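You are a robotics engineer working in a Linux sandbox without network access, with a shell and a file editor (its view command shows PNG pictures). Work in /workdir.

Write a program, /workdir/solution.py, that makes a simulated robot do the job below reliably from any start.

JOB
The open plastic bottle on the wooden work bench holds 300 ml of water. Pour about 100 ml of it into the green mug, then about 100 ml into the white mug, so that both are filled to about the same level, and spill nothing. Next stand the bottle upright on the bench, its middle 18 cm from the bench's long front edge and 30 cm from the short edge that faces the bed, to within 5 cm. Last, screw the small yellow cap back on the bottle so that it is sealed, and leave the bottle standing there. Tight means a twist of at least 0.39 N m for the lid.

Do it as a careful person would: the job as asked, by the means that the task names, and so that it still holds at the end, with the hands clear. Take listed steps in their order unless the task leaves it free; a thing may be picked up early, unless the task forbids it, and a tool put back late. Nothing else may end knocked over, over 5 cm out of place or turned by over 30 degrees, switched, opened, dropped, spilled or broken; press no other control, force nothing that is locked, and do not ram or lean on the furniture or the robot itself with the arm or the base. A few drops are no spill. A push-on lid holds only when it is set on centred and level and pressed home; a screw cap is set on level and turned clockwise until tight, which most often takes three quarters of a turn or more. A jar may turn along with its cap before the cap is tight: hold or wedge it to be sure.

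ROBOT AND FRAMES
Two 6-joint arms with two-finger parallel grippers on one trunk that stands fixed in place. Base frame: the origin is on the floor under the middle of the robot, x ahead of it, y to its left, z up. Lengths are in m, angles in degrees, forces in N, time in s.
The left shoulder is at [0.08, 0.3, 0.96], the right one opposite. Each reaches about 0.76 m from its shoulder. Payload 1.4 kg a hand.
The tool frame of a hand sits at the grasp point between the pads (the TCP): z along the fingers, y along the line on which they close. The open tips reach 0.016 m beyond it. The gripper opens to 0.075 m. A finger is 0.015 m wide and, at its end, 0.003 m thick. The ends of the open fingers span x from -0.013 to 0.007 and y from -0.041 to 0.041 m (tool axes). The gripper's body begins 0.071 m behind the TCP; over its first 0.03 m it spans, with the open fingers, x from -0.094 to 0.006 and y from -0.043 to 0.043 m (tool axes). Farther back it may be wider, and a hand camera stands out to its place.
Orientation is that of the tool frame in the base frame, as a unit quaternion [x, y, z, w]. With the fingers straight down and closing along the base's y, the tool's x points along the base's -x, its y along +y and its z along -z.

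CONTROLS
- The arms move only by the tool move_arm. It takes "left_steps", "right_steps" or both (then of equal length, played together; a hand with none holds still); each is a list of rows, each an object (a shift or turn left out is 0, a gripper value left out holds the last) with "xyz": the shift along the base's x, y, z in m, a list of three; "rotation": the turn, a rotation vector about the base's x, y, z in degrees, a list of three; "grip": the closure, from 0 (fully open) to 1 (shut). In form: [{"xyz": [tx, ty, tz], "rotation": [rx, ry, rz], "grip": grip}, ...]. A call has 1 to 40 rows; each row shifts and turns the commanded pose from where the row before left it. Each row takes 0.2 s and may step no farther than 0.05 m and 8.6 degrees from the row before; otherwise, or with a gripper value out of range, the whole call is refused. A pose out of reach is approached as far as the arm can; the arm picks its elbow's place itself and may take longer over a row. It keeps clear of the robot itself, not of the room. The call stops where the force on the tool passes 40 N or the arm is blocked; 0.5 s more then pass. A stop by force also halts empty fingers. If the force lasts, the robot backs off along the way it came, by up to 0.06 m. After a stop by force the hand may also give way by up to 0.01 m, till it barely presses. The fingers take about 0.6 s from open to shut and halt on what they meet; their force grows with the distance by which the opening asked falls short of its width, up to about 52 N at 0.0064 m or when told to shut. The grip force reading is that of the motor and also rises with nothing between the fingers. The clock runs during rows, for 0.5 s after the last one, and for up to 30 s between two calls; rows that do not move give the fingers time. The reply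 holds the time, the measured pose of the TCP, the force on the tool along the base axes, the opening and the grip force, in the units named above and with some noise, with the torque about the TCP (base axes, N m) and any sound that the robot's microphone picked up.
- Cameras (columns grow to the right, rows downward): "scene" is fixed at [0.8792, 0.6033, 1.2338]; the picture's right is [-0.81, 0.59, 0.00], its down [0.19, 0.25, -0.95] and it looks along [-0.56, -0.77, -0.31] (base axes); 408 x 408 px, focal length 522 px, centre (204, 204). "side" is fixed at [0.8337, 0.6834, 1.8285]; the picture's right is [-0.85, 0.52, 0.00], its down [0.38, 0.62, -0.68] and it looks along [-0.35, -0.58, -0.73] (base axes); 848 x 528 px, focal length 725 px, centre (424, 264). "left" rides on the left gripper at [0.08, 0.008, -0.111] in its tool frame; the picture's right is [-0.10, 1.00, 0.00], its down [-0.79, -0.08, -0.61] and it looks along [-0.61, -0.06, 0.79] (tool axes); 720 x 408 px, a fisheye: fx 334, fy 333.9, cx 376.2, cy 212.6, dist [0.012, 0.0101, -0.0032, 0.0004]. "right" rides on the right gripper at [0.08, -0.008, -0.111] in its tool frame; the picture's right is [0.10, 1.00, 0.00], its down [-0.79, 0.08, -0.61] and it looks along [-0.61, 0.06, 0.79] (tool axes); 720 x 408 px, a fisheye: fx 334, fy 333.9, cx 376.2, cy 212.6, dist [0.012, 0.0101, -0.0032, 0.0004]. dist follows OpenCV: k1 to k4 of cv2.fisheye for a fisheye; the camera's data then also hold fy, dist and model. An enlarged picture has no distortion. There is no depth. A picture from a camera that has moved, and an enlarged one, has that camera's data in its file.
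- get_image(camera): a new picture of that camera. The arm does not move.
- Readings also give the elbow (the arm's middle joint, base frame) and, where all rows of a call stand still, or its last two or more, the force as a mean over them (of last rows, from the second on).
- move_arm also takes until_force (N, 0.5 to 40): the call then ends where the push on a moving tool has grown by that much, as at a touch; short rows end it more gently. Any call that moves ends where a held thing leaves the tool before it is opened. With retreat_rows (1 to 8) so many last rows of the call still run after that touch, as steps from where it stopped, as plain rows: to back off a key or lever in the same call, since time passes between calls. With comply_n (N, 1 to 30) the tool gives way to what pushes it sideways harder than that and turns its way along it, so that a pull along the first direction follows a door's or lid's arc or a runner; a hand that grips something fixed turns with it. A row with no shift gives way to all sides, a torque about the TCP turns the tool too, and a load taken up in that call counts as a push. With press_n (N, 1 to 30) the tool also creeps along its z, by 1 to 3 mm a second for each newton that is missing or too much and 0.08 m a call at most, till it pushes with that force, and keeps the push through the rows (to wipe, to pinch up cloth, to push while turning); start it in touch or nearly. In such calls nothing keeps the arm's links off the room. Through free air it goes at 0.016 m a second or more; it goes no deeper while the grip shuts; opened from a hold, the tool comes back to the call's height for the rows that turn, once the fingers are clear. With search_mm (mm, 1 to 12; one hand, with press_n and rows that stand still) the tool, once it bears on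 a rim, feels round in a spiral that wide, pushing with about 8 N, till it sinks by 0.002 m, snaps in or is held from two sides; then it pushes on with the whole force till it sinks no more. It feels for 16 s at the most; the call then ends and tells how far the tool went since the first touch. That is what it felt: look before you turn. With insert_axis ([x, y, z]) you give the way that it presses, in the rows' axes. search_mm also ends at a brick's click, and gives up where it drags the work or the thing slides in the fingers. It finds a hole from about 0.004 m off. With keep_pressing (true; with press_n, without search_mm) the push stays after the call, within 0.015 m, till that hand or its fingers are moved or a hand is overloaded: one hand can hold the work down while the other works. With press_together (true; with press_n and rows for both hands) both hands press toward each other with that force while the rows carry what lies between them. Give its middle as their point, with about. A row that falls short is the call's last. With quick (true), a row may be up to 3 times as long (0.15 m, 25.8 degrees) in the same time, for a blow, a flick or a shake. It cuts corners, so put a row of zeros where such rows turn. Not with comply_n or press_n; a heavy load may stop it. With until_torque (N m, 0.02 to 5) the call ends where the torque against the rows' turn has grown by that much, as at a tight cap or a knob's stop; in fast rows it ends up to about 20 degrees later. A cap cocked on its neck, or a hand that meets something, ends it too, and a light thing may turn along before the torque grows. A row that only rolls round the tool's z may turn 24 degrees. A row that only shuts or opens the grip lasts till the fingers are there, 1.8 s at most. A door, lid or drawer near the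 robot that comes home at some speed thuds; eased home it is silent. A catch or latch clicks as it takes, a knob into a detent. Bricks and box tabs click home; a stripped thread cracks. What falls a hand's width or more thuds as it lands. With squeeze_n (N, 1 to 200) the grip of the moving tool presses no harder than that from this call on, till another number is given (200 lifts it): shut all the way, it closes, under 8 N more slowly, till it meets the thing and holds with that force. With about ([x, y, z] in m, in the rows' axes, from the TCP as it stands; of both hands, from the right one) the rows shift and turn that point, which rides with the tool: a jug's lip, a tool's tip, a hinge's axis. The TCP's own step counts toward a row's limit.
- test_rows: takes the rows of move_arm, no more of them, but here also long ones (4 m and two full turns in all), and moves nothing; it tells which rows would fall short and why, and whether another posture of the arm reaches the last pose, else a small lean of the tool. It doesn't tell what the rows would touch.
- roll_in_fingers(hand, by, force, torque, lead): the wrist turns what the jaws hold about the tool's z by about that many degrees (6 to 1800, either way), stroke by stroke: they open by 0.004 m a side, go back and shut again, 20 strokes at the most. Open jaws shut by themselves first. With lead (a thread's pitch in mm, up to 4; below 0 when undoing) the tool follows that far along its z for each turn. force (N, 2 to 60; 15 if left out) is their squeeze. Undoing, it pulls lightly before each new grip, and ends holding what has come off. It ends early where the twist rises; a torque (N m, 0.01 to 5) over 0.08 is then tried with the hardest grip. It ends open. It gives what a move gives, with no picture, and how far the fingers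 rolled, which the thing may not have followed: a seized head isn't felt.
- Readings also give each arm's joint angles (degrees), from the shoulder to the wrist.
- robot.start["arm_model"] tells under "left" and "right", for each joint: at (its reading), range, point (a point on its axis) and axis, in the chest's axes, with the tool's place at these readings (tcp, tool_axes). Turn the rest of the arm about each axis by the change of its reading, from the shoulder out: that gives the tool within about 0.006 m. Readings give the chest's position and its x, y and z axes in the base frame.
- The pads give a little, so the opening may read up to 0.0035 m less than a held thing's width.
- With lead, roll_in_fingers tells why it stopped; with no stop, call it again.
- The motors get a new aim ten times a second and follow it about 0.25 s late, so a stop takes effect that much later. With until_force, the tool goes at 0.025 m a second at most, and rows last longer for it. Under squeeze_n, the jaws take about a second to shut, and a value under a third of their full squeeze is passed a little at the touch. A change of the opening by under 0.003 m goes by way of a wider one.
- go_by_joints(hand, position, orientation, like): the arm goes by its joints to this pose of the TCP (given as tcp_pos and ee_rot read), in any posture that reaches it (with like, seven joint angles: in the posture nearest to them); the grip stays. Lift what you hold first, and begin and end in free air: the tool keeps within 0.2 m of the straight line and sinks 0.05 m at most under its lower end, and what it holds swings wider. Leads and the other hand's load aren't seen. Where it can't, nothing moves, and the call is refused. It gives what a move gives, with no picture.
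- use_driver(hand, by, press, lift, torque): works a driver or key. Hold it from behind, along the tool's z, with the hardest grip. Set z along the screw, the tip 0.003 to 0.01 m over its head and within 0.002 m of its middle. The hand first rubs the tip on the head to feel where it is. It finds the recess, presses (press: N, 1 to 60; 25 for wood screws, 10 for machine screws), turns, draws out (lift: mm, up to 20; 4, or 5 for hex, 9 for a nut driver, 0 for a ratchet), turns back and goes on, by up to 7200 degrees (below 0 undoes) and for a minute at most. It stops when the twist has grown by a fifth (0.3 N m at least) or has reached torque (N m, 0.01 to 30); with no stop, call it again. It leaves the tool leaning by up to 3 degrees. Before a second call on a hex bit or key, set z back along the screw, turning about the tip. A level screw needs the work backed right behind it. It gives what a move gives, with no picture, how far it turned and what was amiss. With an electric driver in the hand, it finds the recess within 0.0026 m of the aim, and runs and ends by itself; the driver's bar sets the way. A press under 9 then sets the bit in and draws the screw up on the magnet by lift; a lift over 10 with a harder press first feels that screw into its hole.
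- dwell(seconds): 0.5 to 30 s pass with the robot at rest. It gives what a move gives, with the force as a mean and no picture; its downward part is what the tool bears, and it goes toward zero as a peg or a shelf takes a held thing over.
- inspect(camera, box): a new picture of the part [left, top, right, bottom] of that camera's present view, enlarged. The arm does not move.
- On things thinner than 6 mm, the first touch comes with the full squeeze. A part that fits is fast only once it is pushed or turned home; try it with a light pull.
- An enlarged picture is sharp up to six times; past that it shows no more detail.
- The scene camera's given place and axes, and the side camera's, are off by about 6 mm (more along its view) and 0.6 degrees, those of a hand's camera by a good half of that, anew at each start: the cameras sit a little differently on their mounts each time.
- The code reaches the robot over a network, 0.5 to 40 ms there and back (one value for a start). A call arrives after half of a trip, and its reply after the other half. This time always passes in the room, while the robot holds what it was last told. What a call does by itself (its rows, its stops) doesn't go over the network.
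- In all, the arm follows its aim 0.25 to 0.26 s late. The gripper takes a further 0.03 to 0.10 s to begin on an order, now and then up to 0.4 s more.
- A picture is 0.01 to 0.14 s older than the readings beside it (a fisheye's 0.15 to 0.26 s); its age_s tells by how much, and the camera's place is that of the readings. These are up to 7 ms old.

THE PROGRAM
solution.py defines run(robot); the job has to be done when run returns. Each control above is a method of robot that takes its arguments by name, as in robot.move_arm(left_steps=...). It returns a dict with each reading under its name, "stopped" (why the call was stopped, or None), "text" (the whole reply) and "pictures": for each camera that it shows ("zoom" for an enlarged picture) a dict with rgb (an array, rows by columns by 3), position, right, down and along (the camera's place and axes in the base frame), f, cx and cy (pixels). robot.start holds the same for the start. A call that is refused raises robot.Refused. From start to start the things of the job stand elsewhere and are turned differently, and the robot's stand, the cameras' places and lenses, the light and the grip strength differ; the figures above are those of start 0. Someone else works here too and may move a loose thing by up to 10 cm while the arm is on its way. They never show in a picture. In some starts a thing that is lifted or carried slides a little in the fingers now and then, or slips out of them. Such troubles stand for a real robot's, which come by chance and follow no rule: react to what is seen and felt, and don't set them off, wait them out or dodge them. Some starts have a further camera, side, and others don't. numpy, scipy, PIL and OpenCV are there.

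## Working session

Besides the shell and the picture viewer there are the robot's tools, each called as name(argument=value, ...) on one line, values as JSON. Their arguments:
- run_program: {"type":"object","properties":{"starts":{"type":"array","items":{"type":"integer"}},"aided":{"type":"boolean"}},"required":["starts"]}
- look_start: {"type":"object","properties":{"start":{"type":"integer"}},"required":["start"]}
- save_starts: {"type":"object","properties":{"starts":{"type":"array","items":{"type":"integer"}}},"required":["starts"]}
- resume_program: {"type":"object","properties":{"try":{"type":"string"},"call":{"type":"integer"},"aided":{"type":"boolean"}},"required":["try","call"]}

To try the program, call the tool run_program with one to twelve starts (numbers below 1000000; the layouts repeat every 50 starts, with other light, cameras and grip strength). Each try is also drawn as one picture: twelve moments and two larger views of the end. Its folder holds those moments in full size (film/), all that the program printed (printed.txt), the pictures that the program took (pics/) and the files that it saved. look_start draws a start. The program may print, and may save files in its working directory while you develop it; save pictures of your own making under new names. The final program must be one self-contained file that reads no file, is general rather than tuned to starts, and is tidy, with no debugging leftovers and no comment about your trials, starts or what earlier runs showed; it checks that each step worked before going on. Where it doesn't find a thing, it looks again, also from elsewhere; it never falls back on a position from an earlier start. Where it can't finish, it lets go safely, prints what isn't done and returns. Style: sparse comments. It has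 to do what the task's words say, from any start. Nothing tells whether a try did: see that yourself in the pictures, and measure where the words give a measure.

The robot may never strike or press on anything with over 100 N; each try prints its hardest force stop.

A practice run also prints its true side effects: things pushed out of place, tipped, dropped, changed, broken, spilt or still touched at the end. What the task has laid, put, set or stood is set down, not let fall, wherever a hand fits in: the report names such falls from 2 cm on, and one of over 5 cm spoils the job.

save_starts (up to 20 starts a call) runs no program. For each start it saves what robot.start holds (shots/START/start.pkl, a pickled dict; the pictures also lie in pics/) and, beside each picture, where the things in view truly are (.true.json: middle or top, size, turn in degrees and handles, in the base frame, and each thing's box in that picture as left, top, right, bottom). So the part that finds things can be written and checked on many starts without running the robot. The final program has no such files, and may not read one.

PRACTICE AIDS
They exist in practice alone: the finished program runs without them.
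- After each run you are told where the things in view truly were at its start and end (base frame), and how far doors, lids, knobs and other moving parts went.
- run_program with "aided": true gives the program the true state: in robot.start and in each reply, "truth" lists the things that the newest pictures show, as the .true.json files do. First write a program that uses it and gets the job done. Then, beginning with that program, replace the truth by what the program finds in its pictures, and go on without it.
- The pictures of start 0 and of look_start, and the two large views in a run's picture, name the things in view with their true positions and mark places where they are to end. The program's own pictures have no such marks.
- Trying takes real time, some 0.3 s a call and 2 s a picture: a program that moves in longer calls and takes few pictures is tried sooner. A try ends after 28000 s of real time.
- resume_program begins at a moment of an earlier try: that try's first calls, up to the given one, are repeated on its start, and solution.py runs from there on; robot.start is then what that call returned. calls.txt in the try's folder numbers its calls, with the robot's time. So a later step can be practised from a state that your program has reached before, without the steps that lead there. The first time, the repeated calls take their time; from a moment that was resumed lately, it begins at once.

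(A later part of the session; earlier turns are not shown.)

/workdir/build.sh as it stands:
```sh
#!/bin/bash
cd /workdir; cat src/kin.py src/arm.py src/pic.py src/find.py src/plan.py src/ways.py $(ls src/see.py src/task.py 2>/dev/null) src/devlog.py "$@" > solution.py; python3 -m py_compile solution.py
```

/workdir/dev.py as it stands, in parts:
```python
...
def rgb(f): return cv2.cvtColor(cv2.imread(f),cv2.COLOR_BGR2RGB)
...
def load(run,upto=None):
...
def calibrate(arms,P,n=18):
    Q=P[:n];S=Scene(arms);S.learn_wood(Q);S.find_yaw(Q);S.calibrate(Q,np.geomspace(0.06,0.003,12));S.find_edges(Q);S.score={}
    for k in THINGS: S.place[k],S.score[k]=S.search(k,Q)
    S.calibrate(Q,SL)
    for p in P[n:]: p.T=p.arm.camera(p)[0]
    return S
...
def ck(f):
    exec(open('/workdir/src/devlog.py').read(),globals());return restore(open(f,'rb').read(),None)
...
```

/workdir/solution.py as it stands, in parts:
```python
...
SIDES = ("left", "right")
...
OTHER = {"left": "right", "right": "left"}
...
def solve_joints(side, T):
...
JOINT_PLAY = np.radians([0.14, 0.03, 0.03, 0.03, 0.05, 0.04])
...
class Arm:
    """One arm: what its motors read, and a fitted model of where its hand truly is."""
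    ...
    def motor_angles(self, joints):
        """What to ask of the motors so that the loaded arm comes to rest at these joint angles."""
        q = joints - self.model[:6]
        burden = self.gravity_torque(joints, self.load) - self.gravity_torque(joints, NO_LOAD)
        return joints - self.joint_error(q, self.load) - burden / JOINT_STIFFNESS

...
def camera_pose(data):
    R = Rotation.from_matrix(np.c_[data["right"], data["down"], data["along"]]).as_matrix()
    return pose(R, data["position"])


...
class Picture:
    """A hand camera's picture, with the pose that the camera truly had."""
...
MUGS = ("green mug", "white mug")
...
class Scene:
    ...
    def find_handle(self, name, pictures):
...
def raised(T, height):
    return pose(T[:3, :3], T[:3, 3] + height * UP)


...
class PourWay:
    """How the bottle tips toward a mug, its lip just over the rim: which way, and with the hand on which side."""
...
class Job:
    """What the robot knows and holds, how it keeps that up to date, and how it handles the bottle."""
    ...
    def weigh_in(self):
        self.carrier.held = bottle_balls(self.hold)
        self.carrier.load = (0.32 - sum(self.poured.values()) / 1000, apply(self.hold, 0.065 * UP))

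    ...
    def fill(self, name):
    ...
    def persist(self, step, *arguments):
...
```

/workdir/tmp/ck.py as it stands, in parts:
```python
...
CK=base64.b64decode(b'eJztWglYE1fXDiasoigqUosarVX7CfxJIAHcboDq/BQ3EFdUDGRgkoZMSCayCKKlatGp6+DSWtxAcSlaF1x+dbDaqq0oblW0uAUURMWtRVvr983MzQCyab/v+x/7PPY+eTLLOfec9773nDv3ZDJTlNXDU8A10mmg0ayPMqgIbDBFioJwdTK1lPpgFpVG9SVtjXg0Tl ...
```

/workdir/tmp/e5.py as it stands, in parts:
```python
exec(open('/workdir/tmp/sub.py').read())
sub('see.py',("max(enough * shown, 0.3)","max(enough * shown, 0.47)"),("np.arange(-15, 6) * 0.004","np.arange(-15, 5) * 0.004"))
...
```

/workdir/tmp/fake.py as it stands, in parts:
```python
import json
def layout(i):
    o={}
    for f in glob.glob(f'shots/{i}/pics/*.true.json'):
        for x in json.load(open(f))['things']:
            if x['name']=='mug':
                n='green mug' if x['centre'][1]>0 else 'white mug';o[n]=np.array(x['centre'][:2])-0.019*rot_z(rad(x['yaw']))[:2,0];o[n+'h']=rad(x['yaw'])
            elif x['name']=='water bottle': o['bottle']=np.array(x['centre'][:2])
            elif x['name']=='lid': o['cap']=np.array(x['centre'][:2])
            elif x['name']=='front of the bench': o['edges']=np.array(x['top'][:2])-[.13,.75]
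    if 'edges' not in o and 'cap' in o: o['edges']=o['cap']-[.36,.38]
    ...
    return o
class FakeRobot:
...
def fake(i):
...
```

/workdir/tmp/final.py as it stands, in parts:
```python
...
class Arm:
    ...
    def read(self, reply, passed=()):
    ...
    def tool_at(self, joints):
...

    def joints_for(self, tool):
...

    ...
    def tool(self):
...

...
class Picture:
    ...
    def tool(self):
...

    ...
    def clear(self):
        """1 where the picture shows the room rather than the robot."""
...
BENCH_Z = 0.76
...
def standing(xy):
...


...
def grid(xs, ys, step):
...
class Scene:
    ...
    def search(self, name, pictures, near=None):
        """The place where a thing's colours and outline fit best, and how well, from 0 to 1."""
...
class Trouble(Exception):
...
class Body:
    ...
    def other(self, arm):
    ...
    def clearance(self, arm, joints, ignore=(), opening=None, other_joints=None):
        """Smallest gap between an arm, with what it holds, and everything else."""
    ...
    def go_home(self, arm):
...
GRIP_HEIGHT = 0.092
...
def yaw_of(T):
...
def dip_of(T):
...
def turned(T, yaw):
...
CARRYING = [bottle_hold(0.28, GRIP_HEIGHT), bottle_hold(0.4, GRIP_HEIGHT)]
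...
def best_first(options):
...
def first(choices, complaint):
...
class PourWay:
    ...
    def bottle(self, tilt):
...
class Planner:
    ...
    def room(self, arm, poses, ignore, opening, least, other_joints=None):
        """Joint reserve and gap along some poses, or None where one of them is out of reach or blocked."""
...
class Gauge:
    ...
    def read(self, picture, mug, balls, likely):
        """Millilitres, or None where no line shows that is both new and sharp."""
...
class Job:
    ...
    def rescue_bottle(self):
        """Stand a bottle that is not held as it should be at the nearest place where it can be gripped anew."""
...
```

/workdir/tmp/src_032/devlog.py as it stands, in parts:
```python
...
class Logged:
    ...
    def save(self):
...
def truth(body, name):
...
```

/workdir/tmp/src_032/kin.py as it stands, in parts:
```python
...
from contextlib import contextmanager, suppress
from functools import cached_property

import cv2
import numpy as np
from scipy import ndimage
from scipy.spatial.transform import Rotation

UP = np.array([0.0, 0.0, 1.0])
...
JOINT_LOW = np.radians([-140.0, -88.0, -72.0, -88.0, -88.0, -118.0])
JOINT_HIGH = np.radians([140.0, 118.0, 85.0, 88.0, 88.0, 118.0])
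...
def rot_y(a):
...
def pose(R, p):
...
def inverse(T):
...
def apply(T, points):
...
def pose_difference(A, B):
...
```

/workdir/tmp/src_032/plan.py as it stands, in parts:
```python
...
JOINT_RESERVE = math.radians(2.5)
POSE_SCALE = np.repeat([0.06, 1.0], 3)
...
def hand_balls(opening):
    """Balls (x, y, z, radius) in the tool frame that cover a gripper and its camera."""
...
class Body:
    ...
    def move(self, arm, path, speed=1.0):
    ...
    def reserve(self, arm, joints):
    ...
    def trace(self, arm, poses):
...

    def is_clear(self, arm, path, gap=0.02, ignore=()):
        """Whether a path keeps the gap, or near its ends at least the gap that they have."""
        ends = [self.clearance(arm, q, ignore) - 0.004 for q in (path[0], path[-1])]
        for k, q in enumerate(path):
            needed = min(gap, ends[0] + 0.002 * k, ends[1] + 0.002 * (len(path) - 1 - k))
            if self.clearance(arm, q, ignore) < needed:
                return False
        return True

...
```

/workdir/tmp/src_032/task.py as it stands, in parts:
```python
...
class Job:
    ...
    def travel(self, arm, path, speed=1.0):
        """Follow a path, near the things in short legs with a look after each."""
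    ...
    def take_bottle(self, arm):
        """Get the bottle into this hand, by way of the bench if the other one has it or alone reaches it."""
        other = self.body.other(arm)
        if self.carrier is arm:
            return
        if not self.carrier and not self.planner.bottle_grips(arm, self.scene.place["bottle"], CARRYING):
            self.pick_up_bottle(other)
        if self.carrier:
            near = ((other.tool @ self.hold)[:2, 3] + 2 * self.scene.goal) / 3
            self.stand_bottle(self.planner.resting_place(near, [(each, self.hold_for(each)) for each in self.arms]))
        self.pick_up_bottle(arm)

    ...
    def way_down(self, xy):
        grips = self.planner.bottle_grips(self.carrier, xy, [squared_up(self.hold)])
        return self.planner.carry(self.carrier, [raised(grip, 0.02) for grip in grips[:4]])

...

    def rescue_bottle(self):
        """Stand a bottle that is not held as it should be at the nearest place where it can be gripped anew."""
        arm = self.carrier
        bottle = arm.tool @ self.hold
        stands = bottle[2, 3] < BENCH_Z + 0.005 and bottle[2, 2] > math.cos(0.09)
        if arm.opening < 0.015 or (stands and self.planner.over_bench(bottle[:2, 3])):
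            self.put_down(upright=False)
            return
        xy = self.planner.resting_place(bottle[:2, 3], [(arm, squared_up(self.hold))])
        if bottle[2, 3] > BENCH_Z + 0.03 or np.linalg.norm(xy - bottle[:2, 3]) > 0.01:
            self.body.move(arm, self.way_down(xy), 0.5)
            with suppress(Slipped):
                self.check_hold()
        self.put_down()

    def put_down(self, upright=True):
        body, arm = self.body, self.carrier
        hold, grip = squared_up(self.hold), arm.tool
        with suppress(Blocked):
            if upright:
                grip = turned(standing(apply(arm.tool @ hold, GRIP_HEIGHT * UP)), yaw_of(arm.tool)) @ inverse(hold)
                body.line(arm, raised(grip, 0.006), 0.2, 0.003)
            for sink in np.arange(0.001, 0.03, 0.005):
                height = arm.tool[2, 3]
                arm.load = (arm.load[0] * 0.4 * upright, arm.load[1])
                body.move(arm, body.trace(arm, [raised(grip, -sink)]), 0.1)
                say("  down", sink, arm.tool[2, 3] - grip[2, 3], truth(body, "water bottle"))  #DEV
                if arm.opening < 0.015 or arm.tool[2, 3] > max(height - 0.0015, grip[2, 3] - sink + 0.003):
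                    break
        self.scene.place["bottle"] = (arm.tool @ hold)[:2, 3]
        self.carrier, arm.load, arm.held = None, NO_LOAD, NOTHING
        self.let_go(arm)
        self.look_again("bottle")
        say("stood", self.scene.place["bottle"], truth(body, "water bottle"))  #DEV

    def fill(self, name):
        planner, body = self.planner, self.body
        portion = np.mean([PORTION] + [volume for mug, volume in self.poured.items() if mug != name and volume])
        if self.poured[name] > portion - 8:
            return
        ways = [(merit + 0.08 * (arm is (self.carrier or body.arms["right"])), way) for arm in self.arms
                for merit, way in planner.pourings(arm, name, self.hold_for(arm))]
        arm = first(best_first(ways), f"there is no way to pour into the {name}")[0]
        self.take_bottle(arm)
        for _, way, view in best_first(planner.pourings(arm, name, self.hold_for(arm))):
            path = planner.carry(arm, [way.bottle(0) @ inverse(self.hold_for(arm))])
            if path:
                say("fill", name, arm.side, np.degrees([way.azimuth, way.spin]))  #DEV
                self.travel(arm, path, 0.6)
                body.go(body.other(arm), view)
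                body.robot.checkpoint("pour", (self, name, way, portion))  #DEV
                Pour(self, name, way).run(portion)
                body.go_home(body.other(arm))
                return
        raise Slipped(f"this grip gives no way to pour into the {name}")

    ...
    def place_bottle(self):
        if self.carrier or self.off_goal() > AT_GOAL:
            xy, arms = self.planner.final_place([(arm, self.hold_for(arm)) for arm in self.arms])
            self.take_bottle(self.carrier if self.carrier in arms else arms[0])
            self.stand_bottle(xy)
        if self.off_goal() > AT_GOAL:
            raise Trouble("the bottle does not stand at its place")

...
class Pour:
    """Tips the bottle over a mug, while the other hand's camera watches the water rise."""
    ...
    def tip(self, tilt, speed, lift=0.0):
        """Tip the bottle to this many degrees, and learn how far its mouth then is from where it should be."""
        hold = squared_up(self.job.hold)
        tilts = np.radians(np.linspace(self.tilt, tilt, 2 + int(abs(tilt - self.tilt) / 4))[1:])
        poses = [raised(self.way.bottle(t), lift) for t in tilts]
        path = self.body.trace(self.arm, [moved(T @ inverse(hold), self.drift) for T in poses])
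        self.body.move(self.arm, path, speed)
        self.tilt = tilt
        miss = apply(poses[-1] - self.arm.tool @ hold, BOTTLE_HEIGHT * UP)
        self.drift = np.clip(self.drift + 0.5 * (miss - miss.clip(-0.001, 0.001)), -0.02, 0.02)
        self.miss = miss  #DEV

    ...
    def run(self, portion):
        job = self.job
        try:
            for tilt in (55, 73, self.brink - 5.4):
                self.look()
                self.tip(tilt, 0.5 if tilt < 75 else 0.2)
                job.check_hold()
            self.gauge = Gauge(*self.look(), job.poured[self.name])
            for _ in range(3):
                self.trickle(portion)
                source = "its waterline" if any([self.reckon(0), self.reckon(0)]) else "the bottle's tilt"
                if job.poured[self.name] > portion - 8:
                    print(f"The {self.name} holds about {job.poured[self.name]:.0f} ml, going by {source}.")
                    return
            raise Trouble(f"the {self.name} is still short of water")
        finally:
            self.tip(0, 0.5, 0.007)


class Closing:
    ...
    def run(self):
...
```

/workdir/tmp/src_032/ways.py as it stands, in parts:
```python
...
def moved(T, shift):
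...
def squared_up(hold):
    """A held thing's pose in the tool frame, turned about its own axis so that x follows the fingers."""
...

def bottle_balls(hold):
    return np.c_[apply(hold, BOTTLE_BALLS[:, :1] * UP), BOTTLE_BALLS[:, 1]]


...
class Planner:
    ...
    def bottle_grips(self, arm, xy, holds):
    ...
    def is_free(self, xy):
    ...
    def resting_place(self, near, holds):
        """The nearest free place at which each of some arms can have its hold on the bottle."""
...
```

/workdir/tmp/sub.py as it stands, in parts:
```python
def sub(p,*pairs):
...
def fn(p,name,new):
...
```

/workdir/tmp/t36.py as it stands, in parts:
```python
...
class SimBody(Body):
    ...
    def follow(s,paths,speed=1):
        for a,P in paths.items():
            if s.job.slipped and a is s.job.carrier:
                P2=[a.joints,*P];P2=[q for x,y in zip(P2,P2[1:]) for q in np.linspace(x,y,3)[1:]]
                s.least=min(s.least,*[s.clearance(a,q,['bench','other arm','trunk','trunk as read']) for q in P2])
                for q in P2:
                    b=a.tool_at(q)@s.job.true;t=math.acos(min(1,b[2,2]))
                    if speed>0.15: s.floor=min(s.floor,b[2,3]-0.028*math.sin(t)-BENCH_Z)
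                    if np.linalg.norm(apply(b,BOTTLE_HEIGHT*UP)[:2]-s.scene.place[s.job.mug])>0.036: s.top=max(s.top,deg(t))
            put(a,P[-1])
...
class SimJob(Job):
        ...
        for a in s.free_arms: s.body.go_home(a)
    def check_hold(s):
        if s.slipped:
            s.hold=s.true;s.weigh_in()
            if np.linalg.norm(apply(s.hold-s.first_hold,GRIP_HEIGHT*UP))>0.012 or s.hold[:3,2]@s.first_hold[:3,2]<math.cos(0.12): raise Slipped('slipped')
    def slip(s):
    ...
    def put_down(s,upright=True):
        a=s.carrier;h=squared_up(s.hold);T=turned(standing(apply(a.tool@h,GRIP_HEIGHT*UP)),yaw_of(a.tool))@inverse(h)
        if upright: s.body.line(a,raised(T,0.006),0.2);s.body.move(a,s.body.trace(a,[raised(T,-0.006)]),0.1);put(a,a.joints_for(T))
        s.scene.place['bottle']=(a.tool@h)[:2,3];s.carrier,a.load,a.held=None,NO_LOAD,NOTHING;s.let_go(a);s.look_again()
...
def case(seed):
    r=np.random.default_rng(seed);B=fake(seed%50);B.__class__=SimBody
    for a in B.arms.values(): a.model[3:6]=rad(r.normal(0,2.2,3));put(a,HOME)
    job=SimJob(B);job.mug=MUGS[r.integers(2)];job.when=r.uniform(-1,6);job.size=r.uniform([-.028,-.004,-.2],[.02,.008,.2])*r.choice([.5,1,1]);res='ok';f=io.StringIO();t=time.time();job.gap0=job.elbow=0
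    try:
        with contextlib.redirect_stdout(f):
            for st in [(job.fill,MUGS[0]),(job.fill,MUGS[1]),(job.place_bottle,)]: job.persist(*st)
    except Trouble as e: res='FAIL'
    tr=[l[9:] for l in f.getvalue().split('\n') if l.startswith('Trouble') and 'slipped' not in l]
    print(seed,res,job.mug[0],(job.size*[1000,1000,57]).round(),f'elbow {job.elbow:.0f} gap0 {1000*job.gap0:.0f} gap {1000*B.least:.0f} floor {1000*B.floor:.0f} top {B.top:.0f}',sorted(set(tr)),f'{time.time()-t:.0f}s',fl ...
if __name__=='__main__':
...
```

```bash
cd /workdir && python3 - <<'EOF'
exec(open('/workdir/tmp/sub.py').read())
sub('kin.py',('from scipy import ndimage\n','from scipy import ndimage\nfrom scipy.optimize import least_squares\n'))
sub('plan.py',('''    def is_clear(self, arm, path''','''    def trace_nearly(self, arm, poses):
        """A path that comes as close to the poses as the joints' ranges allow, for moves that cannot be left undone."""
        low, high = arm.model[:6] + [JOINT_LOW + JOINT_RESERVE, JOINT_HIGH - JOINT_RESERVE]
        path = [arm.joints]
        for T in poses:
            joints = arm.joints_for(T)
            if self.reserve(arm, joints) < JOINT_RESERVE:
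                joints = least_squares(lambda q: pose_difference(arm.tool_at(q), T) * POSE_SCALE,
                                       path[-1].clip(low + 0.001, high - 0.001), bounds=(low, high), max_nfev=15).x
            path.append(joints)
        return path[1:]

    def is_clear(self, arm, path'''))
sub('ways.py',('''def bottle_balls(hold):''','''def standable(hold):
    """The hold itself or, if the hand would then meet the bench, one that stands the bottle a little aslant."""
    balls = hand_balls(0.075)
    holds = [squared_up(hold) @ pose(rot_y(-lean), 0 * UP) for lean in np.linspace(0, 0.25, 11)]
    return next((T for T in holds if (apply(inverse(T), balls[:, :3])[:, 2] > balls[:, 3]).all()), holds[-1])


def bottle_balls(hold):'''))
sub('task.py',('''        path = self.body.trace(self.arm, [moved(T @ inverse(hold), self.drift) for T in poses])
        self.body.move(self.arm, path, speed)
''','''        trace = self.body.trace if tilt > self.tilt else self.body.trace_nearly
        self.body.move(self.arm, trace(self.arm, [moved(T @ inverse(hold), self.drift) for T in poses]), speed)
'''),
('xy, [squared_up(self.hold)])\n','xy, [standable(self.hold)])\n'),
('[(arm, squared_up(self.hold))]','[(arm, standable(self.hold))]'),
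('hold, grip = squared_up(self.hold), arm.tool','hold, grip = standable(self.hold), arm.tool'))
EOF
sed -i 's/if np.linalg.norm(apply(b,BOTTLE_HEIGHT\*UP)\[:2\]-s.scene.place\[s.job.mug\])>0.036/if min(np.linalg.norm(apply(b,BOTTLE_HEIGHT*UP)[:2]-s.scene.place[m]) for m in MUGS)>0.036/; s/a=s.carrier;h=squared_up(s.hold);T=/a=s.carrier;h=standable(s.hold);s.lean=max(getattr(s,"lean",0),deg(math.acos(min(1,h[:3,2]@s.hold[:3,2]))));T=/; s/ top {B.top:.0f}/ top {B.top:.0f} lean {getattr(job,"lean",0):.0f}/' tmp/t36.py
cat > tmp/t37.py <<'EOF'
import sys
seeds=[int(x) for x in sys.argv[1:]]
__name__='x';exec(open('tmp/t36.py').read())
for s in seeds: job=case(s)
EOF
(python3 tmp/t37.py 4 12 16 48 62 78 90 100 112 > tmp/o0.txt 2>&1 & python3 tmp/t37.py 118 19 33 35 87 93 101 107 > tmp/o1.txt 2>&1; wait); cat tmp/o0.txt tmp/o1.txt
```

```text
4 ok w [14.  3.  9.] elbow 42 gap0 -4 gap 8 floor 3 top 42 lean 6 [] 7s
12 ok w [ 15.   6. -11.] elbow -45 gap0 14 gap 9 floor 6 top 42 lean 0 [] 9s
16 ok g [-26.   6.  -7.] elbow -51 gap0 14 gap 8 floor 6 top 42 lean 0 [] 10s
48 ok w [ 9. -1. -9.] elbow -10 gap0 11 gap 6 floor 6 top 41 lean 0 [] 7s
62 ok g [12. -1.  7.] elbow 52 gap0 2 gap 10 floor 4 top 42 lean 4 [] 8s
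78 FAIL g [-0.  4.  8.] elbow 20 gap0 -0 gap 10 floor 27 top 42 lean 0 ['the left arm has no way there.'] 2s
90 ok g [-8. -4. -8.] elbow -45 gap0 14 gap 0 floor 6 top 42 lean 0 [] 8s
100 ok g [ 5. -2. 11.] elbow -30 gap0 -2 gap 8 floor 4 top 42 lean 4 [] 11s
112 ok w [-13.   5. -10.] elbow -46 gap0 14 gap 3 floor 6 top 41 lean 0 [] 9s
118 ok w [ -7.   7. -10.] elbow -31 gap0 15 gap 5 floor 6 top 41 lean 0 [] 11s
19 ok w [-13.   7.  10.] elbow 28 gap0 -3 gap 6 floor 6 top 41 lean 0 [] 14s
33 ok w [-18.   2.  -6.] elbow -41 gap0 15 gap 6 floor 6 top 42 lean 0 [] 11s
35 ok g [11.  7.  7.] elbow 21 gap0 -3 gap 8 floor 5 top 42 lean 3 [] 8s
87 ok w [ 7. -0. 10.] elbow 68 gap0 -2 gap 7 floor 4 top 41 lean 4 [] 10s
93 ok g [ 9. -4. 11.] elbow -2 gap0 0 gap 10 floor 3 top 41 lean 6 [] 12s
101 ok w [19. -1.  7.] elbow -26 gap0 0 gap 9 floor 3 top 41 lean 7 [] 11s
107 ok g [-20.   6.  -6.] elbow -35 gap0 14 gap 7 floor 6 top 41 lean 0 [] 11s
```

```bash
cd /workdir && cat > tmp/t38.py <<'EOF'
import sys
seeds=[int(x) for x in sys.argv[1:]]
__name__='x';exec(open('tmp/t36.py').read())
for s in seeds:
    job=case(s);a=job.carrier
    if a:
        print(deg(a.joints-a.model[:6]),(a.tool@job.hold)[:3,3],deg(dip_of(a.tool)))
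        try: job.rescue_bottle()
        except Trouble: print(traceback.format_exc()[-700:])
EOF
python3 tmp/t38.py 78
```

```text
78 FAIL g [-0.  4.  8.] elbow 20 gap0 -0 gap 10 floor 27 top 42 lean 0 ['the left arm has no way there.'] 2s
[-22.936  21.118  72.39  -83.839   7.036  -0.273] [0.424 0.169 0.787] 8.103412985720924
Traceback (most recent call last):
  File "/workdir/tmp/t38.py", line 8, in <module>
    try: job.rescue_bottle()
         ~~~~~~~~~~~~~~~~~^^
  File "/workdir/src/task.py", line 220, in rescue_bottle
    self.put_down()
    ~~~~~~~~~~~~~^^
  File "<string>", line 38, in put_down
  File "/workdir/src/plan.py", line 169, in line
    self.move(arm, self.trace(arm, straight(arm.tool, tool)[1:]), speed)
    ~~~~~~~~~^^^^^^^^^^^^^^^^^^^^^^^^^^^^^^^^^^^^^^^^^^^^^^^^^^^^^^^^^^^
  File "/workdir/src/plan.py", line 151, in move
    raise Trouble(f"the {arm.side} arm has no way there")
x.Trouble: the left arm has no way there
```

```bash
cd /workdir && python3 - <<'EOF'
exec(open('/workdir/tmp/sub.py').read())
sub('task.py',('''    def rescue_bottle(self):''','''    def upright_grip(self):
        """The tool pose that stands the held bottle right where it is."""
        tool, hold = self.carrier.tool, standable(self.hold)
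        return turned(standing(apply(tool @ hold, GRIP_HEIGHT * UP)), yaw_of(tool)) @ inverse(hold)

    def rescue_bottle(self):'''),
('''        if bottle[2, 3] > BENCH_Z + 0.03 or np.linalg.norm(xy - bottle[:2, 3]) > 0.01:
''','''        there = bottle[2, 3] < BENCH_Z + 0.03 and np.linalg.norm(xy - bottle[:2, 3]) < 0.01
        if not (there and self.planner.room(arm, [self.upright_grip()], ["load"], arm.opening, 0.0)):
'''),
('''        hold, grip = standable(self.hold), arm.tool
''','''        grip = self.upright_grip() if upright else arm.tool
'''),
('''                grip = turned(standing(apply(arm.tool @ hold, GRIP_HEIGHT * UP)), yaw_of(arm.tool)) @ inverse(hold)
''',''),
('''self.scene.place["bottle"] = (arm.tool @ hold)[:2, 3]''','''self.scene.place["bottle"] = (arm.tool @ self.hold)[:2, 3]'''))
s=open('tmp/t36.py').read()
s=s.replace('''    def check_hold(s):
''','''    def check_hold(s):
        s.checks-=1
        if s.checks==0 and s.due: s.size[0]=max(-abs(s.size[0]),BENCH_Z-(s.carrier.tool@s.hold)[2,3]);s.slip()
''').replace("res='ok';f=","job.checks=r.choice([999,r.integers(3,24)]) if seed>=200 else 999;job.when+=99*(job.checks<999);res='ok';f=").replace("job.mug[0],","job.mug[0] if job.when<50 else '-',")
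open('tmp/t36.py','w').write(s)
EOF
python3 tmp/t38.py 78; (timeout 540 python3 tmp/t36.py 200 2 900 > tmp/mc0.txt 2>&1 & timeout 540 python3 tmp/t36.py 201 2 900 > tmp/mc1.txt 2>&1; wait); wc -l tmp/mc[01].txt; grep -hv '\[\]' tmp/mc[01].txt | head -40; echo; cat tmp/mc[01].txt | python3 -c "
import sys,re
for l in sys.stdin:
    m=re.search(r'gap0 (\S+) gap (\S+) floor (\S+) top (\S+)',l)
    if m and (int(m[2])<min(1,int(m[1])) or int(m[3])<-3 or int(m[4])>60): print(l,end='')"
```

```text
78 ok g [-0.  4.  8.] elbow 20 gap0 -0 gap 10 floor 6 top 42 lean 0 [] 8s
   66 tmp/mc0.txt
   65 tmp/mc1.txt
  131 total
254 FAIL g [ 5. -3. -6.] elbow -34 gap0 14 gap 6 floor 27 top 42 lean 0 ['there is no way to pour into the white mug.'] 4s
304 FAIL g [-6. -2. -3.] elbow -33 gap0 15 gap 6 floor 27 top 42 lean 0 ['there is no way to pour into the white mug.'] 4s
310 ok g [-8. -4. -5.] elbow -56 gap0 15 gap 5 floor 6 top 41 lean 0 ['the right arm has no way there.'] 6s
225 FAIL g [-11.   7.   1.] elbow 24 gap0 5 gap 13 floor 6 top 42 lean 0 ['the left arm has no clear way.'] 10s
227 FAIL - [-11.  -1.  -1.] elbow -18 gap0 15 gap 6 floor 27 top 42 lean 0 ['there is no way to pour into the white mug.'] 4s
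275 FAIL g [-21.  -0.  -4.] elbow 26 gap0 12 gap 10 floor 6 top 42 lean 0 ['the left arm has no clear way.'] 15s

267 ok w [-14.  -2.  -9.] elbow 2 gap0 15 gap -3 floor 6 top 41 lean 0 [] 7s
```

```bash
cd /workdir && cat > tmp/t38.py <<'EOF'
import sys
seeds=[int(x) for x in sys.argv[1:]]
__name__='x';exec(open('tmp/t36.py').read())
TB=[]
def say(*a):
    if a and isinstance(a[0],str) and a[0]=='TROUBLE': TB.append(' > '.join(f'{f.name}:{f.lineno}' for f in traceback.extract_tb(a[-1].__traceback__)[1:])+' '+str(a[-1]))
for s in seeds:
    TB.clear();job=case(s);print(*TB[:5],sep='\n');print(job.scene.place,job.carrier and job.carrier.side)
    for a in job.arms: print(a.side,deg(a.joints-a.model[:6]),a.tool[:3,3],job.body.clearance(a,a.joints),job.body.clearance(a,a.joints,['other arm']))
EOF
(python3 tmp/t38.py 225 > tmp/o0.txt & python3 tmp/t38.py 275 > tmp/o1.txt; wait); cat tmp/o0.txt tmp/o1.txt
```

```text
225 FAIL g [-11.   7.   1.] elbow 24 gap0 5 gap 13 floor 6 top 42 lean 0 ['the left arm has no clear way.'] 9s
fill:263 > run:391 > trickle:45 > check_hold:32 slipped
recover:281 > rescue_bottle:226 > put_down:41 > look_again:26 > go_home:321 > go:318 > route:314 the left arm has no clear way
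recover:290 > look_again:26 > go_home:321 > go:318 > route:314 the left arm has no clear way
recover:290 > look_again:26 > go_home:321 > go:318 > route:314 the left arm has no clear way
recover:290 > look_again:26 > go_home:321 > go:318 > route:314 the left arm has no clear way
{'green mug': array([0.523, 0.271]), 'white mug': array([ 0.471, -0.202]), 'cap': array([0.69, 0.08]), 'bottle': array([0.432, 0.195])} None
left [-28.994 -27.178  75.929 -36.115  26.138  -2.885] [0.364 0.202 0.945] 0.016628714544929556 0.036714262677021374
right [  46.168   23.408    4.98   -14.374   25.168 -100.845] [0.459 0.16  1.095] 0.01563840348559333 0.07418222366745182
275 FAIL g [-21.  -0.  -4.] elbow 26 gap0 12 gap 10 floor 6 top 42 lean 0 ['the left arm has no clear way.'] 15s
fill:263 > run:391 > trickle:45 > check_hold:32 slipped
recover:281 > rescue_bottle:226 > put_down:41 > look_again:26 > go_home:321 > go:318 > route:314 the left arm has no clear way
recover:290 > look_again:26 > go_home:321 > go:318 > route:314 the left arm has no clear way
recover:290 > look_again:26 > go_home:321 > go:318 > route:314 the left arm has no clear way
recover:290 > look_again:26 > go_home:321 > go:318 > route:314 the left arm has no clear way
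{'green mug': array([0.523, 0.271]), 'white mug': array([ 0.471, -0.202]), 'cap': array([0.69, 0.08]), 'bottle': array([0.432, 0.195])} None
left [-28.969 -14.98   80.316 -42.315  19.594  -9.329] [0.356 0.202 0.893] 0.027441469439236216 0.027441469439236216
right [ 46.168  23.408   4.981 -15.365  24.583 -98.955] [0.459 0.16  1.095] 0.042065387177701676 0.07419105847769122
```

```bash
cd /workdir && python3 - <<'EOF'
exec(open('/workdir/tmp/sub.py').read())
sub('task.py',('''        arm = first(best_first(ways), f"there is no way to pour into the {name}")[0]
        self.take_bottle(arm)
''','''        if ways or not self.carrier:
            self.take_bottle(first(best_first(ways), f"there is no way to pour into the {name}")[0])
        arm = self.carrier
'''),
('''                Pour(self, name, way).run(portion)
                body.go_home(body.other(arm))
''','''                Pour(self, name, way).run(portion)
'''),
('''            self.tip(0, 0.5, 0.007)
''','''            self.tip(0, 0.5, 0.007)
            self.body.go_home(self.watcher)
'''),
('[(arm, standable(self.hold))])','[(arm, standable(self.hold)), (arm, CARRYING[0])])'))
EOF
cat > tmp/rep.sh <<'EOF'
wc -l tmp/mc[01].txt | tail -1; grep -hv '\[\]' tmp/mc[01].txt | head -40; echo; cat tmp/mc[01].txt | python3 -c "
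import sys,re
for l in sys.stdin:
    m=re.search(r'gap0 (\S+) gap (\S+) floor (\S+) top (\S+)',l)
    if m and (int(m[2])<min(1,int(m[1])) or int(m[3])<-3 or int(m[4])>60): print(l,end='')"
EOF
(python3 tmp/t37.py 254 304 225 > tmp/o0.txt & python3 tmp/t37.py 227 275 > tmp/o1.txt; wait); cat tmp/o0.txt tmp/o1.txt; (timeout 520 python3 tmp/t36.py 332 2 900 > tmp/mc0.txt 2>&1 & timeout 520 python3 tmp/t36.py 331 2 900 > tmp/mc1.txt 2>&1; wait); bash tmp/rep.sh
```

```text
254 ok g [ 5. -3. -6.] elbow -34 gap0 14 gap 6 floor 6 top 42 lean 0 ['this grip gives no way to pour into the white mug.'] 6s
304 ok g [-6. -2. -3.] elbow -33 gap0 15 gap 6 floor 6 top 42 lean 0 ['this grip gives no way to pour into the white mug.'] 6s
225 ok g [-11.   7.   1.] elbow 24 gap0 5 gap 13 floor 6 top 42 lean 0 [] 6s
227 ok - [-11.  -1.  -1.] elbow -18 gap0 15 gap 6 floor 6 top 42 lean 0 ['this grip gives no way to pour into the white mug.'] 6s
275 ok g [-21.  -0.  -4.] elbow 26 gap0 12 gap 10 floor 6 top 42 lean 0 [] 7s
 115 total
344 FAIL - [-11.   7.  -4.] elbow 62 gap0 3 gap 1000 floor 1000 top 0 lean 0 ['the left arm has no way there.'] 45s
372 ok w [16. -4.  8.] elbow 2 gap0 1 gap 9 floor 3 top 42 lean 7 ['the right arm has no clear way.'] 11s
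404 ok - [-12.  -1.  -3.] elbow -33 gap0 15 gap 2 floor 6 top 42 lean 0 ['this grip gives no way to pour into the white mug.'] 6s
383 ok - [-2.  1. -6.] elbow -9 gap0 26 gap 5 floor 6 top 42 lean 0 ['the left arm has no way there.'] 9s
445 ok w [ 7.  3. -4.] elbow -39 gap0 13 gap 11 floor 6 top 41 lean 0 ['the left arm has no way there.'] 11s

435 ok g [-9.  2. -7.] elbow 20 gap0 15 gap 0 floor 6 top 42 lean 0 [] 9s
443 ok w [ -1.  -3. -10.] elbow -49 gap0 15 gap 0 floor 6 top 42 lean 0 [] 10s
```

```bash
cd /workdir && (python3 tmp/t38.py 344 > tmp/o0.txt & python3 tmp/t38.py 372 383 > tmp/o1.txt; wait); cat tmp/o0.txt tmp/o1.txt
```

```text
344 FAIL - [-11.   7.  -4.] elbow 62 gap0 3 gap 1000 floor 1000 top 0 lean 0 ['the left arm has no way there.'] 41s
fill:261 > travel:128 > watch:24 > check_hold:32 slipped
recover:281 > rescue_bottle:223 > move:151 the left arm has no way there
recover:283 > check_hold:32 slipped
recover:281 > rescue_bottle:223 > move:151 the left arm has no way there
recover:283 > check_hold:32 slipped
{'green mug': array([0.477, 0.271]), 'white mug': array([ 0.569, -0.241]), 'cap': array([0.69, 0.03])} left
left [  8.353 -17.603  62.428 -24.509 -25.753   9.309] [0.424 0.285 0.97 ] 0.002585958694619077 0.002585958694619077
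right [ -0.025 -10.007  -2.982  84.306   0.728  -2.39 ] [ 0.313 -0.3    1.095] 0.20792330344757765 0.20792330344757765
372 ok w [16. -4.  8.] elbow 2 gap0 1 gap 9 floor 3 top 42 lean 7 ['the right arm has no clear way.'] 11s
fill:264 > run:391 > trickle:45 > check_hold:32 slipped
recover:281 > rescue_bottle:226 > put_down:41 > look_again:26 > go_home:321 > go:318 > route:314 the right arm has no clear way
{'green mug': array([0.36 , 0.238]), 'white mug': array([ 0.527, -0.15 ]), 'cap': array([0.64, 0.03]), 'bottle': array([ 0.46 , -0.051])} None
left [  0.034 -10.01   -2.969  79.155  -0.872  -0.784] [0.313 0.3   1.095] 0.2079182616288675 0.2079182616288675
right [ -0.025 -10.002  -2.975  78.93   -1.564  -3.041] [ 0.313 -0.3    1.095] 0.20792591496668428 0.20792591496668428
383 ok - [-2.  1. -6.] elbow -9 gap0 26 gap 5 floor 6 top 42 lean 0 ['the left arm has no way there.'] 9s
fill:264 > run:391 > trickle:44 > tip:332 > move:151 the left arm has no way there
{'green mug': array([0.465, 0.218]), 'white mug': array([ 0.452, -0.194]), 'cap': array([0.64, 0.08]), 'bottle': array([ 0.46 , -0.001])} None
left [  0.034 -10.01   -2.969  79.571   1.323  -2.474] [0.313 0.3   1.095] 0.20791806164402832 0.20791806164402832
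right [ -0.025 -10.002  -2.976  79.232   3.273  -1.423] [ 0.313 -0.3    1.095] 0.20792576537972207 0.20792576537972207
```

```bash
cd /workdir && python3 - <<'EOF'
exec(open('/workdir/tmp/sub.py').read())
sub('kin.py',('from functools import cached_property\n','from functools import cached_property\nfrom itertools import islice\n'))
fn('ways.py','resting_place','''    def can_rest(self, xy, holds):
        """Whether a place is free and each of some arms can have its hold on the bottle there."""
        return self.is_free(xy) and all(len(self.bottle_grips(arm, xy, [hold])) > 2 for arm, hold in holds)
''')
fn('task.py','stand_bottle','''    def way_to_rest(self, near, holds):
        places = near + sorted(grid((-0.3, 0.31), (-0.3, 0.31), 0.03), key=np.linalg.norm)
        for xy in islice((xy for xy in places if self.planner.can_rest(xy, holds)), 8):
            path = self.way_down(xy)
            if path:
                return path
        raise Trouble("there is no free place for the bottle")

    def stand_bottle(self, path):
        self.travel(self.carrier, path, 0.6)
        self.put_down()
''')
sub('task.py',('self.stand_bottle(self.planner.resting_place(near,','self.stand_bottle(self.way_to_rest(near,'),
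('self.stand_bottle(xy)','self.stand_bottle(self.way_down(xy))'),
('''        xy = self.planner.resting_place(bottle[:2, 3], [(arm, standable(self.hold)), (arm, CARRYING[0])])
        there = bottle[2, 3] < BENCH_Z + 0.03 and np.linalg.norm(xy - bottle[:2, 3]) < 0.01
''','''        holds = [(arm, standable(self.hold)), (arm, CARRYING[0])]
        there = bottle[2, 3] < BENCH_Z + 0.03 and self.planner.can_rest(bottle[:2, 3], holds)
'''),
('self.body.move(arm, self.way_down(xy), 0.5)','self.body.move(arm, self.way_to_rest(bottle[:2, 3], holds), 0.5)'))
EOF
grep -n resting_place src/*; python3 tmp/t37.py 344;  (timeout 540 python3 tmp/t36.py 446 2 1900 > tmp/mc0.txt 2>&1 & timeout 540 python3 tmp/t36.py 447 2 1900 > tmp/mc1.txt 2>&1; wait); bash tmp/rep.sh
```

```text
344 ok - [-11.   7.  -4.] elbow 62 gap0 3 gap 3 floor 6 top 4 lean 0 [] 22s
  129 total
496 ok - [-0. -2. -2.] elbow 36 gap0 31 gap 28 floor 4 top 1 lean 0 ['this grip gives no way to pour into the white mug.'] 9s
477 ok g [-8.  0. -6.] elbow -28 gap0 15 gap 1 floor 6 top 42 lean 0 ['this grip gives no way to pour into the white mug.'] 6s
483 ok w [-1.  4. -6.] elbow -35 gap0 14 gap 6 floor 6 top 42 lean 0 ['the left arm has no way there.'] 10s
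527 ok g [-10.  -0.  -4.] elbow -34 gap0 14 gap 3 floor 6 top 42 lean 0 ['this grip gives no way to pour into the white mug.'] 6s
```

```bash
cd /workdir && (nohup python3 tmp/t36.py 576 1 1000 > tmp/mc0.txt 2>&1 &); cat > tmp/t39.py <<'EOF'
import json
exec(open('dev.py').read());exec(open('tmp/fake.py').read());say=lambda *a:0
run='runs/033_start14024';s=pickle.load(open('shots/14024/start.pkl','rb'));arms={a:Arm(a,s) for a in SIDES}
files=sorted((f for f in glob.glob(run+'/pics/*.png') if '/000_' not in f),key=lambda f:int(os.path.basename(f).split('_')[0]))
def data(f):
    d=json.load(open(f[:-4]+'.json'));d['rgb']=rgb(f);return d
P=[]
for i in range(0,18,2):
    D=[data(f) for f in files[i:i+2]]
    for a,d in zip(SIDES,D):
        q=solve_joints(a,camera_pose(d)@inverse(arms[a].given_mount));A=arms[a];A.play=np.clip(A.play-(q-A.q),-JOINT_PLAY,JOINT_PLAY);A.q=q
    P+=[Picture(d,arms[a],arms[OTHER[a]]) for a,d in zip(SIDES,D)]
S=calibrate(arms,P)
for n in MUGS: S.find_handle(n,P)
for p in s['pictures'].values(): p['rgb']=p['rgb'].shape
st=dict(start=s,arms={a:(x.model,x.wood) for a,x in arms.items()},scene={k:v for k,v in vars(S).items() if k!='arms'})
print({k:type(v) for k,v in st['scene'].items()},S.place)
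import base64
open('tmp/ck.py','w').write('\nimport base64\nCK=base64.b64decode(%r)\n'%base64.b64encode(pickle.dumps(st))+'''
def run(robot):
    robot=Logged(robot);now=robot.start;st=pickle.loads(CK)
    for p in st['start']['pictures'].values(): p['rgb']=np.zeros(p['rgb'],np.uint8)
    robot.start=st['start'];job=Job(robot);B=job.body;vars(job.scene).update(st['scene']);B.reply=now
    for a in job.arms: a.model,a.wood=st['arms'][a.side];a.read(now)
    a=job.carrier=B.arms['right'];job.hold=job.first_hold=CARRYING[0];job.poured['green mug']=8.0;job.weigh_in()
    for x in job.arms: x.aim=x.motor_angles(x.joints)
    b=a.tool@job.hold;tilt=math.acos(b[2,2])
    way=min((PourWay(job.scene.place['green mug'],*np.radians([z,s])) for z in range(0,360,10) for s in (-90,-75,-60,-45,45,60,75,90)),key=lambda w:np.linalg.norm(pose_difference(w.bottle(tilt),b)[:3]))
    say('way',np.degrees([way.azimuth,way.spin,tilt]),pose_difference(way.bottle(tilt),b),np.degrees(a.q))
    pour=Pour(job,'green mug',way);pour.tilt=math.degrees(tilt);todo=[1]
    def step():
        if todo:
            todo.pop()
            try: job.check_hold()
            finally:
                say('exact',[round(math.degrees(B.reserve(a,a.joints_for(raised(way.bottle(t),0.007)@inverse(job.hold))))) for t in np.linspace(tilt,0,12)],(inverse(job.first_hold)@job.hold)[:3,2:])
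                pour.tip(0,0.5,0.007);say('back',truth(B,'water bottle'),B.reply['text'][:200]);B.go_home(pour.watcher)
        job.fill('green mug')
    try:
        for s in [(step,),(job.fill,'white mug'),(job.place_bottle,),(job.closing.run,)]: job.persist(*s)
    finally: robot.save()
''')
EOF
python3 tmp/t39.py && cp solution.py tmp/solution_033.py && ./build.sh tmp/ck.py
```

```text
{'yaw': <class 'numpy.float64'>, 'edges': <class 'numpy.ndarray'>, 'place': <class 'dict'>, 'glimpsed': <class 'dict'>, 'handle': <class 'dict'>, 'scores': <class 'dict'>, 'score': <class 'dict'>} {'green mug': array([0.431, 0.272]), 'white mug': array([ 0.451, -0.127]), 'bottle': array([0.524, 0.122]), 'cap': array([0.639, 0.13 ])}
```

resume_program(try="033_start14024", call=92, aided=true)

```text
start 14024: the program ran to its end; ended at 659 s after 478 calls; force stops 0; side effects: none; picture: runs/035_start14024/film.png
truly, at the start (base frame, m): water bottle middle [0.523, 0.121, 0.866], turned -115.0 degrees; mug middle [0.443, 0.281, 0.807], turned 30.0 degrees; mug middle [0.449, -0.146, 0.807], turned -97.0 degrees; front of the bench top [0.41, 0.5, 0.76], turned -90.0 degrees; right bench drawer middle [0.528, 0.279, 0.646], slid to 0.0 (shut 0.0, open 0.39); purple sleep mask middle [0.651, 0.33, 0.763], its own corners [[0.619, 0.405, 0.763], [0.591, 0.274, 0.763], [0.678, 0.258, 0.763], [0.705, 0.385, 0.763]], 91% lying open; lid middle [0.64, 0.13, 0.766], turned -90.0 degrees; purple sleep mask middle [0.646, 0.6, 0.763], its own corners [[0.59, 0.66, 0.763], [0.609, 0.528, 0.763], [0.696, 0.541, 0.763], [0.678, 0.67, 0.763]], 91% lying open; blue sleep mask middle [0.798, 0.267, 0.768], its own corners [[0.847, 0.269, 0.763], [0.847, 0.269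, 0.768], [0.762, 0.29, 0.768], [0.762, 0.291, 0.763]], 46% lying open
truly, at the end (base frame, m): water bottle middle [0.469, 0.058, 0.866], turned -124.0 degrees; mug middle [0.444, 0.285, 0.807], turned 25.0 degrees; mug middle [0.449, -0.146, 0.807], turned -97.0 degrees; front of the bench top [0.41, 0.5, 0.76], turned -90.0 degrees; lid middle [0.469, 0.058, 0.97], turned -38.0 degrees
truly, parts that move: right bench drawer slides from 0 (shut) to 390 (open) mm: 0 at the start, 0 to 0 on the way, 0 at the end; upper mask drawer slides from 0 (shut) to 170 (open) mm: 0 at the start, 0 to 0 on the way, 0 at the end; lower mask drawer slides from 0 (shut) to 170 (open) mm: 0 at the start, 0 to 0 on the way, 0 at the end
Trouble: the bottle has slipped in the fingers.
Trouble: the bottle has slipped in the fingers.
The green mug holds about 102 ml, going by its waterline.
The white mug holds about 96 ml, going by its waterline.
The cap is tight, at a twist of about 0.69 N m.
```

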